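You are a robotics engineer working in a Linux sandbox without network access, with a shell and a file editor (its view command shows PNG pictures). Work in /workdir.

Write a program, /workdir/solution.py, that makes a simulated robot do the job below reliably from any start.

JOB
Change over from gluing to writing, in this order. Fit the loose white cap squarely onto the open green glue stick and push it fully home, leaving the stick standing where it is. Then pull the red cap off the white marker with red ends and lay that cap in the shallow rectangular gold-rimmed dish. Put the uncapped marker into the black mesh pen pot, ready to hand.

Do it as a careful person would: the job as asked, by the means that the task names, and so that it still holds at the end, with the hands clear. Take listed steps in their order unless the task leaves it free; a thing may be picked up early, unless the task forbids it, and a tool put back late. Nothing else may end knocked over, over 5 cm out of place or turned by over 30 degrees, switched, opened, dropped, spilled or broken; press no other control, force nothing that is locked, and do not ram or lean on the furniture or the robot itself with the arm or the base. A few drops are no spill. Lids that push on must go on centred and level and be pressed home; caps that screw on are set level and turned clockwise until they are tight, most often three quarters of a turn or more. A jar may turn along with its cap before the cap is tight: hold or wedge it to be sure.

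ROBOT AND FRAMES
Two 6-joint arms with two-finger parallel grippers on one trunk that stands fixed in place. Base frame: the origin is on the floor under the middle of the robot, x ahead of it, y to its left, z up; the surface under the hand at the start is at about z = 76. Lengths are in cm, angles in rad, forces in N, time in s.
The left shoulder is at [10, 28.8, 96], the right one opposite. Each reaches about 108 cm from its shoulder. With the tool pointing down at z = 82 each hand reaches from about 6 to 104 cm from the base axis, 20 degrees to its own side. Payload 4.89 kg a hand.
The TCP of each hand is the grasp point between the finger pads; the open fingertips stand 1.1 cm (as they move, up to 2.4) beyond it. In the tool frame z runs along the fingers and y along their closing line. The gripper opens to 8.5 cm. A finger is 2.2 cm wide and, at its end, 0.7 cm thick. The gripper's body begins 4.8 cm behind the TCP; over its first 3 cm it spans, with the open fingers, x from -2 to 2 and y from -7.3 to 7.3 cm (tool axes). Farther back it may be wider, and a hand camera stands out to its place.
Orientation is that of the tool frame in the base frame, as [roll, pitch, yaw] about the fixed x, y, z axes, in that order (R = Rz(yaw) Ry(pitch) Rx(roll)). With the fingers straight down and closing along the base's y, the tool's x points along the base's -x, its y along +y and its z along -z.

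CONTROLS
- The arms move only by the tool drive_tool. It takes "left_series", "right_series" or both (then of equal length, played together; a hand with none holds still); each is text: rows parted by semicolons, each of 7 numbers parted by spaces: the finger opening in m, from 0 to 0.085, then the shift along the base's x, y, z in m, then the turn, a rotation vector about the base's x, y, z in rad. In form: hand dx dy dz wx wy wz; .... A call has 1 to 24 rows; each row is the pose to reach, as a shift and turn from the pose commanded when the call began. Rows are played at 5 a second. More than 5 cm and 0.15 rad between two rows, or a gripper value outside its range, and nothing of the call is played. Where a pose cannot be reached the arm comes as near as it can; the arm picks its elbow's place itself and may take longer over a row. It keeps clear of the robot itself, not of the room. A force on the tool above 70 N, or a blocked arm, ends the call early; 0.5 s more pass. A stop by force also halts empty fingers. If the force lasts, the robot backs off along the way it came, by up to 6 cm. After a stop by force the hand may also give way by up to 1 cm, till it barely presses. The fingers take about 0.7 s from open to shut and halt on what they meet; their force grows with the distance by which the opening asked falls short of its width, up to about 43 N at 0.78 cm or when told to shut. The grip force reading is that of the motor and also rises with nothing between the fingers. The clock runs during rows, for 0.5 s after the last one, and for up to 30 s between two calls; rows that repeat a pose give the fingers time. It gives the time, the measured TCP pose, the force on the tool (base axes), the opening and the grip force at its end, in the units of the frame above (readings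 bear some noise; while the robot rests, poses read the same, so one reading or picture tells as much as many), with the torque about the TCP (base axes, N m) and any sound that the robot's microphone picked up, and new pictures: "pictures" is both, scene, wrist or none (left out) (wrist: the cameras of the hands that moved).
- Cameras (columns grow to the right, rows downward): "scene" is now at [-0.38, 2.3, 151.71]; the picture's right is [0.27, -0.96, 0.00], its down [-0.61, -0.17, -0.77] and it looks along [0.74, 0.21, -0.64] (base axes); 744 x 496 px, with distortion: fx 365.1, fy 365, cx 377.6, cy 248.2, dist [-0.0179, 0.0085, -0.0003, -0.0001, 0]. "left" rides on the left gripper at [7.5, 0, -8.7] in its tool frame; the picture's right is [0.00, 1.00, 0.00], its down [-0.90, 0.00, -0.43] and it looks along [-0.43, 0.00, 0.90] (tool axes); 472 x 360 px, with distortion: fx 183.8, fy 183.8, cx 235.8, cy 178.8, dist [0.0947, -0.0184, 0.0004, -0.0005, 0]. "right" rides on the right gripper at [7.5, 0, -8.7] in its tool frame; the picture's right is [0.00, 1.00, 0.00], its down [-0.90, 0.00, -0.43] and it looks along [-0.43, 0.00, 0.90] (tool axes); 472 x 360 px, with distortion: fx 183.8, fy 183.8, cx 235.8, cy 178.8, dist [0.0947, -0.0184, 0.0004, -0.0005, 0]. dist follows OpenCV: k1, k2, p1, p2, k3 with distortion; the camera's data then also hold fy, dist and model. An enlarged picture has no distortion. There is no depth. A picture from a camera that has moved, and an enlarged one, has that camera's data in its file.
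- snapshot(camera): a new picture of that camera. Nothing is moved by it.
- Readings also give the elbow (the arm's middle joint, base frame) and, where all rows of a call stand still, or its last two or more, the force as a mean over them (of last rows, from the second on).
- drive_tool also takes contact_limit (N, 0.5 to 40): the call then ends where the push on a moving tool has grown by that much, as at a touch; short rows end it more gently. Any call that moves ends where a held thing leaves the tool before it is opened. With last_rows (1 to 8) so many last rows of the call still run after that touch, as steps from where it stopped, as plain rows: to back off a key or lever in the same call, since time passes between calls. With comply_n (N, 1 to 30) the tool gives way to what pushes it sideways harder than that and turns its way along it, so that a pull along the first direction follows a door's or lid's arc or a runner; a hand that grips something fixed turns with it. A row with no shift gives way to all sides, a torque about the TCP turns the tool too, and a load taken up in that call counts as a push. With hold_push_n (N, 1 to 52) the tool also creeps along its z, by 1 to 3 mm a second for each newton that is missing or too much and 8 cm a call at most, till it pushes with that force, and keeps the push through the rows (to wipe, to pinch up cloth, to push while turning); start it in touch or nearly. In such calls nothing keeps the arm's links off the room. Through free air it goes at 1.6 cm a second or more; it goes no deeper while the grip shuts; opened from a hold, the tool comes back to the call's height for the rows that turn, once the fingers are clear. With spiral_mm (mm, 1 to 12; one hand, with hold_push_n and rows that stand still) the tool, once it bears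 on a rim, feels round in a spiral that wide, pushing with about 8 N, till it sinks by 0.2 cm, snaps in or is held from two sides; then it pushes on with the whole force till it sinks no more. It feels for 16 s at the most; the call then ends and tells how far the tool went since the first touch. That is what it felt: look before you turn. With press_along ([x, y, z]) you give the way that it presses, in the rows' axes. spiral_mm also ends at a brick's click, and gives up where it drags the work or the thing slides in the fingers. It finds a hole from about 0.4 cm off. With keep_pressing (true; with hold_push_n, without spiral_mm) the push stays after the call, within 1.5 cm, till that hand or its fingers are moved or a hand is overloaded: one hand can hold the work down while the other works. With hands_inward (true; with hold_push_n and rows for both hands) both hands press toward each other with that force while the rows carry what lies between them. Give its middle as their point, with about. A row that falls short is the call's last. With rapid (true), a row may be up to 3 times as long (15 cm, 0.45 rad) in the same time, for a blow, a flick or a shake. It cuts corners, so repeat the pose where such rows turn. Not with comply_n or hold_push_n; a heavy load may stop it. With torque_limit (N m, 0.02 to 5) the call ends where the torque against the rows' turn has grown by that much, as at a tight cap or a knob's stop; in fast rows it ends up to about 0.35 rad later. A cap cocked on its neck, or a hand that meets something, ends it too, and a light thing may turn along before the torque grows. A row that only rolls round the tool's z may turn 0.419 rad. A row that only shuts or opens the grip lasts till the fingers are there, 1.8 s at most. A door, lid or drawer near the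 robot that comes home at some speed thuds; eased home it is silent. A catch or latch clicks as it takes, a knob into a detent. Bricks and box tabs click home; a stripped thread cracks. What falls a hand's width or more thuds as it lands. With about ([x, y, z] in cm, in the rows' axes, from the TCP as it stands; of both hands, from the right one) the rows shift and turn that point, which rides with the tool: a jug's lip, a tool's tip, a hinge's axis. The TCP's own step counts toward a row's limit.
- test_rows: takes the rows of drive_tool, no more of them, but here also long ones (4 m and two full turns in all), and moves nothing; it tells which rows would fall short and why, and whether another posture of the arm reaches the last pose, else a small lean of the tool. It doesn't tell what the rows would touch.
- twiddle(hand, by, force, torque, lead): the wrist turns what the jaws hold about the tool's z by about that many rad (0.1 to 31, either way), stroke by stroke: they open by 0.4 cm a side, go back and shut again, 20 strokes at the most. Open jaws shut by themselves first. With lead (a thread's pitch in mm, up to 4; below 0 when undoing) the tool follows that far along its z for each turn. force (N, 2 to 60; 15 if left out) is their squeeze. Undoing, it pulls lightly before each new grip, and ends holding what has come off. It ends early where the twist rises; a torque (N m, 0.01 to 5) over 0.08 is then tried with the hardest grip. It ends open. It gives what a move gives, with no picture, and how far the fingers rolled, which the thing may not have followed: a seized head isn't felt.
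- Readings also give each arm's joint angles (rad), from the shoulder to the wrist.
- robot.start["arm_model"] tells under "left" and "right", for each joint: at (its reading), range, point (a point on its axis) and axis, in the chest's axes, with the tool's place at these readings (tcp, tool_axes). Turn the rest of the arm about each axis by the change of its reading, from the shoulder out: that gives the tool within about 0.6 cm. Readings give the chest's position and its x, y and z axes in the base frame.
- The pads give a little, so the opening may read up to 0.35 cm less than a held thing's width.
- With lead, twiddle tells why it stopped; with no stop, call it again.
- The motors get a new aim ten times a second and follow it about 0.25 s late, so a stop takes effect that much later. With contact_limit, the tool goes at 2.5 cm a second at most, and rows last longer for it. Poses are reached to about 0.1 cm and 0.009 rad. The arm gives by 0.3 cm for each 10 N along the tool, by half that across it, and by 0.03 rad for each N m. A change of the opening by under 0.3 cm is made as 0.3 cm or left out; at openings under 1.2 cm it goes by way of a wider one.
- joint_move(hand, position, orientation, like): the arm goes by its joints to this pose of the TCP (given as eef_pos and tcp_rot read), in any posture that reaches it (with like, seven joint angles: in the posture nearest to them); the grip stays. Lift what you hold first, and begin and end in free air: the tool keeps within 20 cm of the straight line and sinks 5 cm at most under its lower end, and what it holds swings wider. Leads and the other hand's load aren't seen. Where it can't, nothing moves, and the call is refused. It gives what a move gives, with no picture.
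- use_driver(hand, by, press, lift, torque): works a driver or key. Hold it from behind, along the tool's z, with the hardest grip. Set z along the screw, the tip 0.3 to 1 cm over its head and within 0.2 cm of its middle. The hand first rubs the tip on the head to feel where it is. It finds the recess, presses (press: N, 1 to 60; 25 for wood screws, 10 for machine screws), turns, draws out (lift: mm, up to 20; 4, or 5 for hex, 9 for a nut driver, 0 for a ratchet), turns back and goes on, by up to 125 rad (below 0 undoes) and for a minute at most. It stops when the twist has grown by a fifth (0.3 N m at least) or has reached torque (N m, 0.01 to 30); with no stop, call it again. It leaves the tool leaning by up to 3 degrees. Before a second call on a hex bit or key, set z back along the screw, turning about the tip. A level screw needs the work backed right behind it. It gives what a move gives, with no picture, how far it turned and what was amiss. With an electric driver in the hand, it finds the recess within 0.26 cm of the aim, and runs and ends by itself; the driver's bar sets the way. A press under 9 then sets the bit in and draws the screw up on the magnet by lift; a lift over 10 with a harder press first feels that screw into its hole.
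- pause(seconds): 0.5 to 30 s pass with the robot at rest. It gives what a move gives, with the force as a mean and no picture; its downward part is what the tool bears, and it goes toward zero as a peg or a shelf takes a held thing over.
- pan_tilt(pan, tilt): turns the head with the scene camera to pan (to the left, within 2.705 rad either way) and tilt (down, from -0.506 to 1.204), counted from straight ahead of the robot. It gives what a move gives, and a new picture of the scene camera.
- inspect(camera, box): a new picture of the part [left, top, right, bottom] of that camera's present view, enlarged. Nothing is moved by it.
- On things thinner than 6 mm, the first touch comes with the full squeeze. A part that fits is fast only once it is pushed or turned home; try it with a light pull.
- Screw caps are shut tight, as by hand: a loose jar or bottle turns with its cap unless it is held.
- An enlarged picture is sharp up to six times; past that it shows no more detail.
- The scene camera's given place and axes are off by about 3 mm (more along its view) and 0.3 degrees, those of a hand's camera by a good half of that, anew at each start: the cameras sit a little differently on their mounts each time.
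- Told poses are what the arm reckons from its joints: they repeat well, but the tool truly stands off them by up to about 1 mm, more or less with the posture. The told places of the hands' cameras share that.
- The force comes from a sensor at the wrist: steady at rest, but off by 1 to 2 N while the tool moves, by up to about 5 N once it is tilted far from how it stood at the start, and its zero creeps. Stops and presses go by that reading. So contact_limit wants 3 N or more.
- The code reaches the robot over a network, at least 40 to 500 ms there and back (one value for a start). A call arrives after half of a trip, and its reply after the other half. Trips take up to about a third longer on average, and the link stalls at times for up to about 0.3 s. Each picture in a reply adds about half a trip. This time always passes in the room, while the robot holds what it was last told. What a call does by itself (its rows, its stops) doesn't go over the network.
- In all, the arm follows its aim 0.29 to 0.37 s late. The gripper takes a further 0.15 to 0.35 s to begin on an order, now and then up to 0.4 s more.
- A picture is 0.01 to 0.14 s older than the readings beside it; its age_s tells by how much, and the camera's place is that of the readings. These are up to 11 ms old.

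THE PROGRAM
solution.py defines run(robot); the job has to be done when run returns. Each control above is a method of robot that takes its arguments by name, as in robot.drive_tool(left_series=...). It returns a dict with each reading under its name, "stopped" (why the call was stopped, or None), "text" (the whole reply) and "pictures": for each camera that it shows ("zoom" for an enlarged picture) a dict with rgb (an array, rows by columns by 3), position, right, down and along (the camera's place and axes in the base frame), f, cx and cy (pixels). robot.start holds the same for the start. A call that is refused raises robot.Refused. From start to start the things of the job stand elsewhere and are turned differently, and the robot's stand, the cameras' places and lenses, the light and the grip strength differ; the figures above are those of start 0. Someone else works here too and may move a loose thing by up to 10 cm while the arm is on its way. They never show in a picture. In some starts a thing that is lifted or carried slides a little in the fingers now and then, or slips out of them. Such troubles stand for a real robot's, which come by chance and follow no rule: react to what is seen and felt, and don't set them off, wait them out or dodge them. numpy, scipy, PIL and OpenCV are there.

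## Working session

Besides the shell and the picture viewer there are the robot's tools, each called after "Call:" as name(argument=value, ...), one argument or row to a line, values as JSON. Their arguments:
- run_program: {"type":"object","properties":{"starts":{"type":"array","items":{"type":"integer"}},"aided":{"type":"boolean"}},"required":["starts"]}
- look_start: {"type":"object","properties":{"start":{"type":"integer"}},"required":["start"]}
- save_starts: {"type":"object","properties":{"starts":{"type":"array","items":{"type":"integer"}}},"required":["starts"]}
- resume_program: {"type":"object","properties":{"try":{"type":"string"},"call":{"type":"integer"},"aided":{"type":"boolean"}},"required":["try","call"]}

Start 0 reads:
time_s: 0.0
left_eef_pos: [54.81, 42.6, 115.72]
left_tcp_rot: [-3.142, 0.0, 3.14]
left_wrist_force: [0.0, 0.0, 0.0]
left_ft_torque: [0.0, 0.0, 0.0]
left_width: 8.53
left_grasp_force: 0.0
left_joint angles: [-0.29, -0.052, 0.0, 1.587, 1.534, 1.571, -0.291]
left_elbow: [4.09, 40.7, 138.41]
right_eef_pos: [47.4, -3.0, 116.91]
right_tcp_rot: [-3.14, 0.002, 3.14]
right_wrist_force: [0.0, 0.0, 0.0]
right_ft_torque: [0.0, 0.0, 0.0]
right_width: 8.53
right_grasp_force: 0.0
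right_joint angles: [0.518, 0.147, 0.0, 1.347, 1.494, 1.573, 0.52]
right_elbow: [11.0, -38.3, 138.0]
chest position: [0.02, 0.02, 95.98]
chest axes: [[1.0, -0.0002, 0.0], [0.0002, 1.0, 0.0], [0.0, 0.0, 1.0]]
head pan, tilt: [0.274, 0.689]
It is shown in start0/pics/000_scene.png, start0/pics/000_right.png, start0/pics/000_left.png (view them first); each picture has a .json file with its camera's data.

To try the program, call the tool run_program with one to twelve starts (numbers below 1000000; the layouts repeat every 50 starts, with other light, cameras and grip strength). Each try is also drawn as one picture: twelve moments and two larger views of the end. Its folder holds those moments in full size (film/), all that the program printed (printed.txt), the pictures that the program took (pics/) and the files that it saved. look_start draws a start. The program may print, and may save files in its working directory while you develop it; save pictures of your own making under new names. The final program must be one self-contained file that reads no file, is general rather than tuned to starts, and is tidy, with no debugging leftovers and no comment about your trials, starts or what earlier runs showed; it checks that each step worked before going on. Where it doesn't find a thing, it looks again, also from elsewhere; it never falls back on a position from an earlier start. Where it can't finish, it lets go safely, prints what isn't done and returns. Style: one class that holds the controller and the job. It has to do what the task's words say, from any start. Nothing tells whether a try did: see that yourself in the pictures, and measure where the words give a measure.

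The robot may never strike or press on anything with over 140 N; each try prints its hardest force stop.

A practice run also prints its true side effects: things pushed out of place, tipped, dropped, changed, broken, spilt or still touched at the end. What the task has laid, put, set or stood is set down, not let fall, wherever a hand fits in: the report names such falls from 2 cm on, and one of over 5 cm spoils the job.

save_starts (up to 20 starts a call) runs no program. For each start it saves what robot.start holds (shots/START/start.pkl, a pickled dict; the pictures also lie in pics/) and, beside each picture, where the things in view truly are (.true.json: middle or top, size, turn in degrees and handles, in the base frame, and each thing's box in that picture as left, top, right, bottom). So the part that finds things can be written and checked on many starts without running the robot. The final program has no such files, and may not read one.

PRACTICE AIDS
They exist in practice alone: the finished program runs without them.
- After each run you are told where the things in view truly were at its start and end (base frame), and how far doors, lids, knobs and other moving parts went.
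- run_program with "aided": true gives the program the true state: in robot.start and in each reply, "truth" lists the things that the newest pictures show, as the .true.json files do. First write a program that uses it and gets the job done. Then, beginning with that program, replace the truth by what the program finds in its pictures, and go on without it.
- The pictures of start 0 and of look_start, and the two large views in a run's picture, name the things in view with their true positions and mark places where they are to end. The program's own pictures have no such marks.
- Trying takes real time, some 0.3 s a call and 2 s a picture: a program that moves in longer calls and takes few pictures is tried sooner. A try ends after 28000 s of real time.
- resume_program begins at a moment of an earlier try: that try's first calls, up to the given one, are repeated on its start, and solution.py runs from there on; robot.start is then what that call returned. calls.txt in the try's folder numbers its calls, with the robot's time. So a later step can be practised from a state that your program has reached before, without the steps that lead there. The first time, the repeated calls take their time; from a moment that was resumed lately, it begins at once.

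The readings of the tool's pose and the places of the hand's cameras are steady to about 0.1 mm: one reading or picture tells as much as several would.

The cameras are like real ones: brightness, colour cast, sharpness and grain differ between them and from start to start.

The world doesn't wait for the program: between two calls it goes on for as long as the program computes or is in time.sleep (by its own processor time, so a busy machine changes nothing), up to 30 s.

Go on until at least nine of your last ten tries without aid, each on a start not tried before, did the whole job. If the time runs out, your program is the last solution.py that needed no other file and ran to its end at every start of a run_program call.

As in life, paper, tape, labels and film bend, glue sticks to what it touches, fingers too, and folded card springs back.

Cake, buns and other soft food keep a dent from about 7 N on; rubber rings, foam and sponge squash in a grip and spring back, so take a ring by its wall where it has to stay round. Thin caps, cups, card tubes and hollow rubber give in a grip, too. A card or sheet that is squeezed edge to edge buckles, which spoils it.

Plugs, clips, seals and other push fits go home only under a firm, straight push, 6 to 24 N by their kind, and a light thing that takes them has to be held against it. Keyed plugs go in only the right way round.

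```bash
cd /workdir; ls -laR . | head -50; cat start0/pics/*.json
```

```text
.:
total 16
drwxr-xr-x  4 agent agent 4096 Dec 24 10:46 .
drwxr-xr-x 22 root  root  4096 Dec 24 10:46 ..
drwxr-xr-x  2 agent agent 4096 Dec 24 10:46 pics
drwxr-xr-x  3 agent agent 4096 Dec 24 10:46 start0

./pics:
total 8
drwxr-xr-x 2 agent agent 4096 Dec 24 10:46 .
drwxr-xr-x 4 agent agent 4096 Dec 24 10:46 ..

./start0:
total 12
drwxr-xr-x 3 agent agent 4096 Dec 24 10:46 .
drwxr-xr-x 4 agent agent 4096 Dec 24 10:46 ..
drwxr-xr-x 2 agent agent 4096 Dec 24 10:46 pics

./start0/pics:
total 972
drwxr-xr-x 2 agent agent   4096 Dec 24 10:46 .
drwxr-xr-x 3 agent agent   4096 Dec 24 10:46 ..
-rw-r--r-- 1 agent agent    271 Jan  1  1970 000_left.json
-rw-r--r-- 1 agent agent 237758 Jan  1  1970 000_left.png
-rw-r--r-- 1 agent agent    274 Jan  1  1970 000_right.json
-rw-r--r-- 1 agent agent 211062 Jan  1  1970 000_right.png
-rw-r--r-- 1 agent agent    273 Jan  1  1970 000_scene.json
-rw-r--r-- 1 agent agent 517325 Jan  1  1970 000_scene.png
{"position": [47.37, 42.54, 124.4], "right": [-0.0005, 1.0, 0.0002], "down": [0.9021, 0.0004, 0.4317], "along": [0.4317, 0.0004, -0.9021], "f": 183.8, "cx": 235.8, "cy": 178.8, "fy": 183.8, "dist": [0.0947, -0.0184, 0.0004, -0.0005, 0], "model": "radial", "age_s": 0.047}{"position": [39.94, -2.94, 125.66], "right": [0.0012, 1.0, -0.0013], "down": [0.9016, -0.0005, 0.4325], "along": [0.4325, -0.0017, -0.9016], "f": 183.8, "cx": 235.8, "cy": 178.8, "fy": 183.8, "dist": [0.0947, -0.0184, 0.0004, -0.0005, 0], "model": "radial", "age_s": 0.022}{"position": [-0.38, 2.3, 151.71], "right": [0.2698, -0.9629, 0.0], "down": [-0.6119, -0.1715, -0.7721], "along": [0.7435, 0.2083, -0.6355], "f": 365.1, "cx": 377.6, "cy": 248.2, "fy": 365.0, "dist": [-0.0179, 0.0085, -0.0003, -0.0001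, 0], "model": "radial", "age_s": 0.05}
```

View /workdir/start0/pics/000_scene.png

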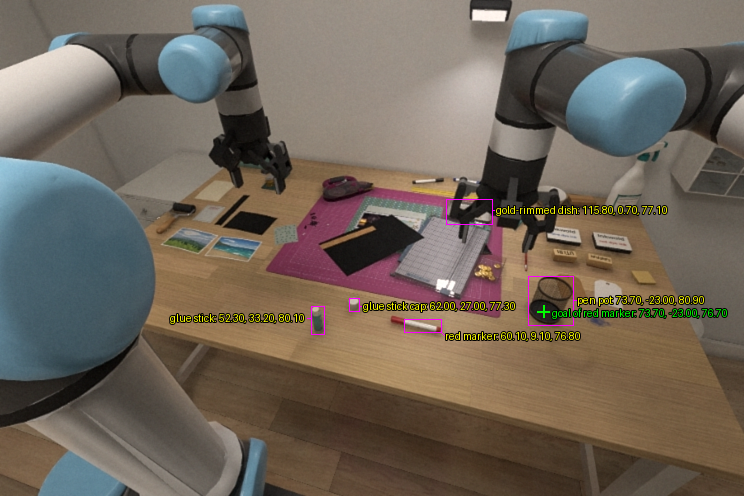

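View /workdir/start0/pics/000_right.png

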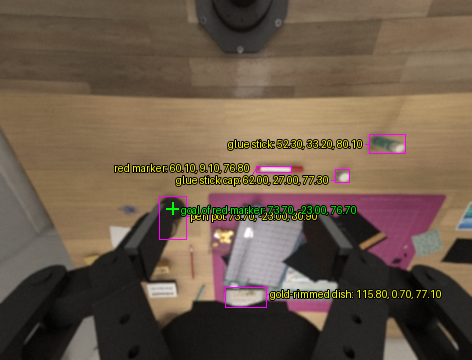

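View /workdir/start0/pics/000_left.png

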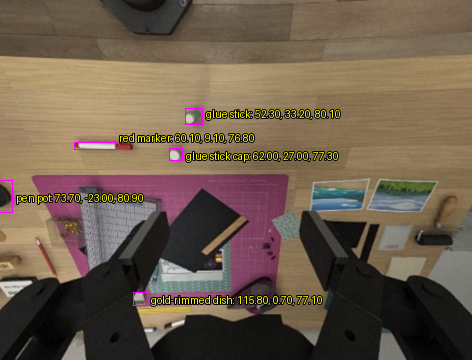

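Call:
save_starts(
  starts=[0,1,2,3,4,5,6,7,8,9,10,11,12,13,14,15,16,17,18,19],
)

```text
shots/0: start.pkl, pics/000_scene.true.json, pics/000_right.true.json, pics/000_left.true.json
shots/1: start.pkl, pics/000_scene.true.json, pics/000_right.true.json, pics/000_left.true.json
shots/2: start.pkl, pics/000_scene.true.json, pics/000_right.true.json, pics/000_left.true.json
shots/3: start.pkl, pics/000_scene.true.json, pics/000_right.true.json, pics/000_left.true.json
shots/4: start.pkl, pics/000_scene.true.json, pics/000_right.true.json, pics/000_left.true.json
shots/5: start.pkl, pics/000_scene.true.json, pics/000_right.true.json, pics/000_left.true.json
shots/6: start.pkl, pics/000_scene.true.json, pics/000_right.true.json, pics/000_left.true.json
shots/7: start.pkl, pics/000_scene.true.json, pics/000_right.true.json, pics/000_left.true.json
shots/8: start.pkl, pics/000_scene.true.json, pics/000_right.true.json, pics/000_left.true.json
shots/9: start.pkl, pics/000_scene.true.json, pics/000_right.true.json, pics/000_left.true.json
shots/10: start.pkl, pics/000_scene.true.json, pics/000_right.true.json, pics/000_left.true.json
shots/11: start.pkl, pics/000_scene.true.json, pics/000_right.true.json, pics/000_left.true.json
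shots/12: start.pkl, pics/000_scene.true.json, pics/000_right.true.json, pics/000_left.true.json
shots/13: start.pkl, pics/000_scene.true.json, pics/000_right.true.json, pics/000_left.true.json
shots/14: start.pkl, pics/000_scene.true.json, pics/000_right.true.json, pics/000_left.true.json
shots/15: start.pkl, pics/000_scene.true.json, pics/000_right.true.json, pics/000_left.true.json
shots/16: start.pkl, pics/000_scene.true.json, pics/000_right.true.json, pics/000_left.true.json
shots/17: start.pkl, pics/000_scene.true.json, pics/000_right.true.json, pics/000_left.true.json
shots/18: start.pkl, pics/000_scene.true.json, pics/000_right.true.json, pics/000_left.true.json
shots/19: start.pkl, pics/000_scene.true.json, pics/000_right.true.json, pics/000_left.true.json
```

```bash
cd /workdir; ls -R shots | head -40; nproc; free -g; python3 -c "import cv2, scipy, numpy, sys; print(cv2.__version__, scipy.__version__, numpy.__version__, sys.version)"; pip list 2>/dev/null
```

```text
shots:
0
1
10
11
12
13
14
15
16
17
18
19
2
3
4
5
6
7
8
9

shots/0:
pics
start.pkl

shots/0/pics:
000_left.json
000_left.png
000_left.true.json
000_right.json
000_right.png
000_right.true.json
000_scene.json
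000_scene.png
000_scene.true.json

shots/1:
pics
start.pkl
2
               total        used        free      shared  buff/cache   available
Mem:               3           0           3           0           0           3
Swap:              0           0           0
4.12.0 1.16.1 2.3.5 3.13.15 (main, Aug  5 2026, 12:25:43) [GCC 15.3.0]
```

```bash
cd /workdir; cat shots/0/pics/000_scene.true.json; echo; python3 -c "
import pickle
d=pickle.load(open('shots/0/start.pkl','rb'))
for k,v in d.items():
    if k=='pictures':
        for c,p in v.items(): print(c,{a:(b.shape if a=='rgb' else b) for a,b in p.items()})
    else: print(k,repr(v))
"
```

```text
{"time_s": 0.0, "things": [{"name": "glue stick", "centre": [52.3, 33.2, 80.1], "size": [2.5, 2.5, 8.3], "yaw": -137.0, "tilt": 0, "foot_top_z": [76.0, 84.3], "box": [311, 306, 324, 334]}, {"name": "red marker", "centre": [60.1, 9.1, 76.8], "size": [1.4, 1.4, 12.2], "yaw": 0.0, "tilt": 89, "foot_top_z": [75.8, 77.7], "box": [404, 319, 441, 332]}, {"name": "gold-rimmed dish", "centre": [115.8, 0.7, 77.1], "size": [15.8, 11.2, 1.8], "yaw": -90.0, "tilt": 0, "foot_top_z": [76.2, 78.0], "box": [446, 199, 492, 224]}, {"name": "pen pot", "centre": [73.7, -23.0, 80.9], "size": [8.0, 8.0, 9.8], "yaw": 25.0, "tilt": 0, "foot_top_z": [76.0, 85.8], "box": [528, 276, 573, 325]}, {"name": "glue stick cap", "centre": [62.0, 27.0, 77.3], "size": [2.7, 2.6, 2.7], "yaw": -90.0, "tilt": 0, "foot_top_z": [76.0, 78.7], "box": [349, 298, 359, 311]}]}
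stopped None
text 'time_s: 0.0\nleft_eef_pos: [54.81, 42.6, 115.72]\nleft_tcp_rot: [-3.142, 0.0, 3.14]\nleft_wrist_force: [0.0, 0.0, 0.0]\nleft_ft_torque: [0.0, 0.0, 0.0]\nleft_width: 8.53\nleft_grasp_force: 0.0\nleft_joint angles: [-0.29, -0.052, 0.0, 1.587, 1.534, 1.571, -0.291]\nleft_elbow: [4.09, 40.7, 138.41]\nright_eef_pos: [47.4, -3.0, 116.91]\nright_tcp_rot: [-3.14, 0.002, 3.14]\nright_wrist_force: [0.0, 0.0, 0.0]\nright_ft_torque: [0.0, 0.0, 0.0]\nright_width: 8.53\nright_grasp_force: 0.0\nright_joint angles: [0.518, 0.147, 0.0, 1.347, 1.494, 1.573, 0.52]\nright_elbow: [11.0, -38.3, 138.0]\nchest position: [0.02, 0.02, 95.98]\nchest axes: [[1.0, -0.0002, 0.0], [0.0002, 1.0, 0.0], [0.0, 0.0, 1.0]]\nhead pan, tilt: [0.274, 0.689]'
time_s 0.0
left_eef_pos [54.81, 42.6, 115.72]
left_tcp_rot [-3.142, 0.0, 3.14]
left_wrist_force [0.0, 0.0, 0.0]
left_ft_torque [0.0, 0.0, 0.0]
left_width 8.53
left_grasp_force 0.0
left_joint angles [-0.29, -0.052, 0.0, 1.587, 1.534, 1.571, -0.291]
left_elbow [4.09, 40.7, 138.41]
right_eef_pos [47.4, -3.0, 116.91]
right_tcp_rot [-3.14, 0.002, 3.14]
right_wrist_force [0.0, 0.0, 0.0]
right_ft_torque [0.0, 0.0, 0.0]
right_width 8.53
right_grasp_force 0.0
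right_joint angles [0.518, 0.147, 0.0, 1.347, 1.494, 1.573, 0.52]
right_elbow [11.0, -38.3, 138.0]
chest position [0.02, 0.02, 95.98]
chest axes [[1.0, -0.0002, 0.0], [0.0002, 1.0, 0.0], [0.0, 0.0, 1.0]]
head pan, tilt [0.274, 0.689]
scene {'position': array([ -0.38,   2.3 , 151.71]), 'right': array([ 0.2698, -0.9629,  0.    ]), 'down': array([-0.6119, -0.1715, -0.7721]), 'along': array([ 0.7435,  0.2083, -0.6355]), 'f': 365.1, 'cx': 377.6, 'cy': 248.2, 'fy': 365.0, 'dist': array([-0.0179,  0.0085, -0.0003, -0.0001,  0.    ]), 'model': 'radial', 'age_s': 0.05, 'rgb': (496, 744, 3)}
right {'position': array([ 39.94,  -2.94, 125.66]), 'right': array([ 0.0012,  1.    , -0.0013]), 'down': array([ 9.016e-01, -5.000e-04,  4.325e-01]), 'along': array([ 0.4325, -0.0017, -0.9016]), 'f': 183.8, 'cx': 235.8, 'cy': 178.8, 'fy': 183.8, 'dist': array([ 0.0947, -0.0184,  0.0004, -0.0005,  0.    ]), 'model': 'radial', 'age_s': 0.022, 'rgb': (360, 472, 3)}
left {'position': array([ 47.37,  42.54, 124.4 ]), 'right': array([-5.e-04,  1.e+00,  2.e-04]), 'down': array([9.021e-01, 4.000e-04, 4.317e-01]), 'along': array([ 4.317e-01,  4.000e-04, -9.021e-01]), 'f': 183.8, 'cx': 235.8, 'cy': 178.8, 'fy': 183.8, 'dist': array([ 0.0947, -0.0184,  0.0004, -0.0005,  0.    ]), 'model': 'radial', 'age_s': 0.047, 'rgb': (360, 472, 3)}
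arm_model {'left': {'at': [-0.29025, -0.05288, 0.0, 1.58685, 1.53449, 1.57132, -0.29112], 'range': [[-2.96706, 2.96706], [-1.65806, 1.95477], [0.0, 0.0], [0.03491, 2.86234], [-1.15192, 4.76475], [-2.96706, 2.96706], [-3.05433, 3.05433]], 'point': [[6.0, 42.0, 0.0], [9.95, 28.78, 0.0], [9.95, 28.78, 0.0], [4.05, 40.69, 42.44], [41.58, 51.9, 43.89], [45.22, 39.73, 43.89], [54.8, 42.6, 33.9]], 'axis': [[0.0, 0.0, -1.0], [-0.2862, 0.9582, 0.0], [0.0, 0.0, 0.0], [-0.2862, 0.9582, 0.0], [0.2862, -0.9582, 0.0], [0.9582, 0.2862, 0.0007], [-0.0005, -0.0008, 1.0]], 'slides': [False, False, False, False, False, False, False], 'tcp': [54.81, 42.61, 19.69], 'tool_axes': [[-1.0, 0.0008, -0.0005], [0.0008, 1.0, 0.0008], [0.0005, 0.0008, -1.0]]}, 'right': {'at': [0.51871, 0.14591, 0.0, 1.34687, 1.49365, 1.57254, 0.52081], 'range': [[-2.96706, 2.96706], [-1.65806, 1.95477], [0.0, 0.0], [0.03491, 2.86234], [-1.15192, 4.76475], [-2.96706, 2.96706], [-3.05433, 3.05433]], 'point': [[6.0, -42.0, 0.0], [-0.84, -30.01, 0.0], [-0.84, -30.01, 0.0], [11.02, -38.33, 42.05], [44.96, -18.95, 45.1], [38.67, -7.93, 45.1], [47.37, -2.98, 35.11]], 'axis': [[0.0, 0.0, 1.0], [-0.4957, 0.8685, 0.0], [0.0, 0.0, 0.0], [-0.4957, 0.8685, 0.0], [0.4957, -0.8685, 0.0], [-0.8685, -0.4957, -0.0008], [0.0015, -0.0011, -1.0]], 'slides': [False, False, False, False, False, False, False], 'tcp': [47.39, -2.99, 20.9], 'tool_axes': [[-1.0, 0.0022, -0.0015], [0.0022, 1.0, -0.0011], [0.0015, -0.0011, -1.0]]}}
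```

Call:
save_starts(
  starts=[20,21,22,23,24,25,26,27,28,29,30,31,32,33,34,35,36,37,38,39],
)

```text
shots/20: start.pkl, pics/000_scene.true.json, pics/000_right.true.json, pics/000_left.true.json
shots/21: start.pkl, pics/000_scene.true.json, pics/000_right.true.json, pics/000_left.true.json
shots/22: start.pkl, pics/000_scene.true.json, pics/000_right.true.json, pics/000_left.true.json
shots/23: start.pkl, pics/000_scene.true.json, pics/000_right.true.json, pics/000_left.true.json
shots/24: start.pkl, pics/000_scene.true.json, pics/000_right.true.json, pics/000_left.true.json
shots/25: start.pkl, pics/000_scene.true.json, pics/000_right.true.json, pics/000_left.true.json
shots/26: start.pkl, pics/000_scene.true.json, pics/000_right.true.json, pics/000_left.true.json
shots/27: start.pkl, pics/000_scene.true.json, pics/000_right.true.json, pics/000_left.true.json
shots/28: start.pkl, pics/000_scene.true.json, pics/000_right.true.json, pics/000_left.true.json
shots/29: start.pkl, pics/000_scene.true.json, pics/000_right.true.json, pics/000_left.true.json
shots/30: start.pkl, pics/000_scene.true.json, pics/000_right.true.json, pics/000_left.true.json
shots/31: start.pkl, pics/000_scene.true.json, pics/000_right.true.json, pics/000_left.true.json
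shots/32: start.pkl, pics/000_scene.true.json, pics/000_right.true.json, pics/000_left.true.json
shots/33: start.pkl, pics/000_scene.true.json, pics/000_right.true.json, pics/000_left.true.json
shots/34: start.pkl, pics/000_scene.true.json, pics/000_right.true.json, pics/000_left.true.json
shots/35: start.pkl, pics/000_scene.true.json, pics/000_right.true.json, pics/000_left.true.json
shots/36: start.pkl, pics/000_scene.true.json, pics/000_right.true.json, pics/000_left.true.json
shots/37: start.pkl, pics/000_scene.true.json, pics/000_right.true.json, pics/000_left.true.json
shots/38: start.pkl, pics/000_scene.true.json, pics/000_right.true.json, pics/000_left.true.json
shots/39: start.pkl, pics/000_scene.true.json, pics/000_right.true.json, pics/000_left.true.json
```

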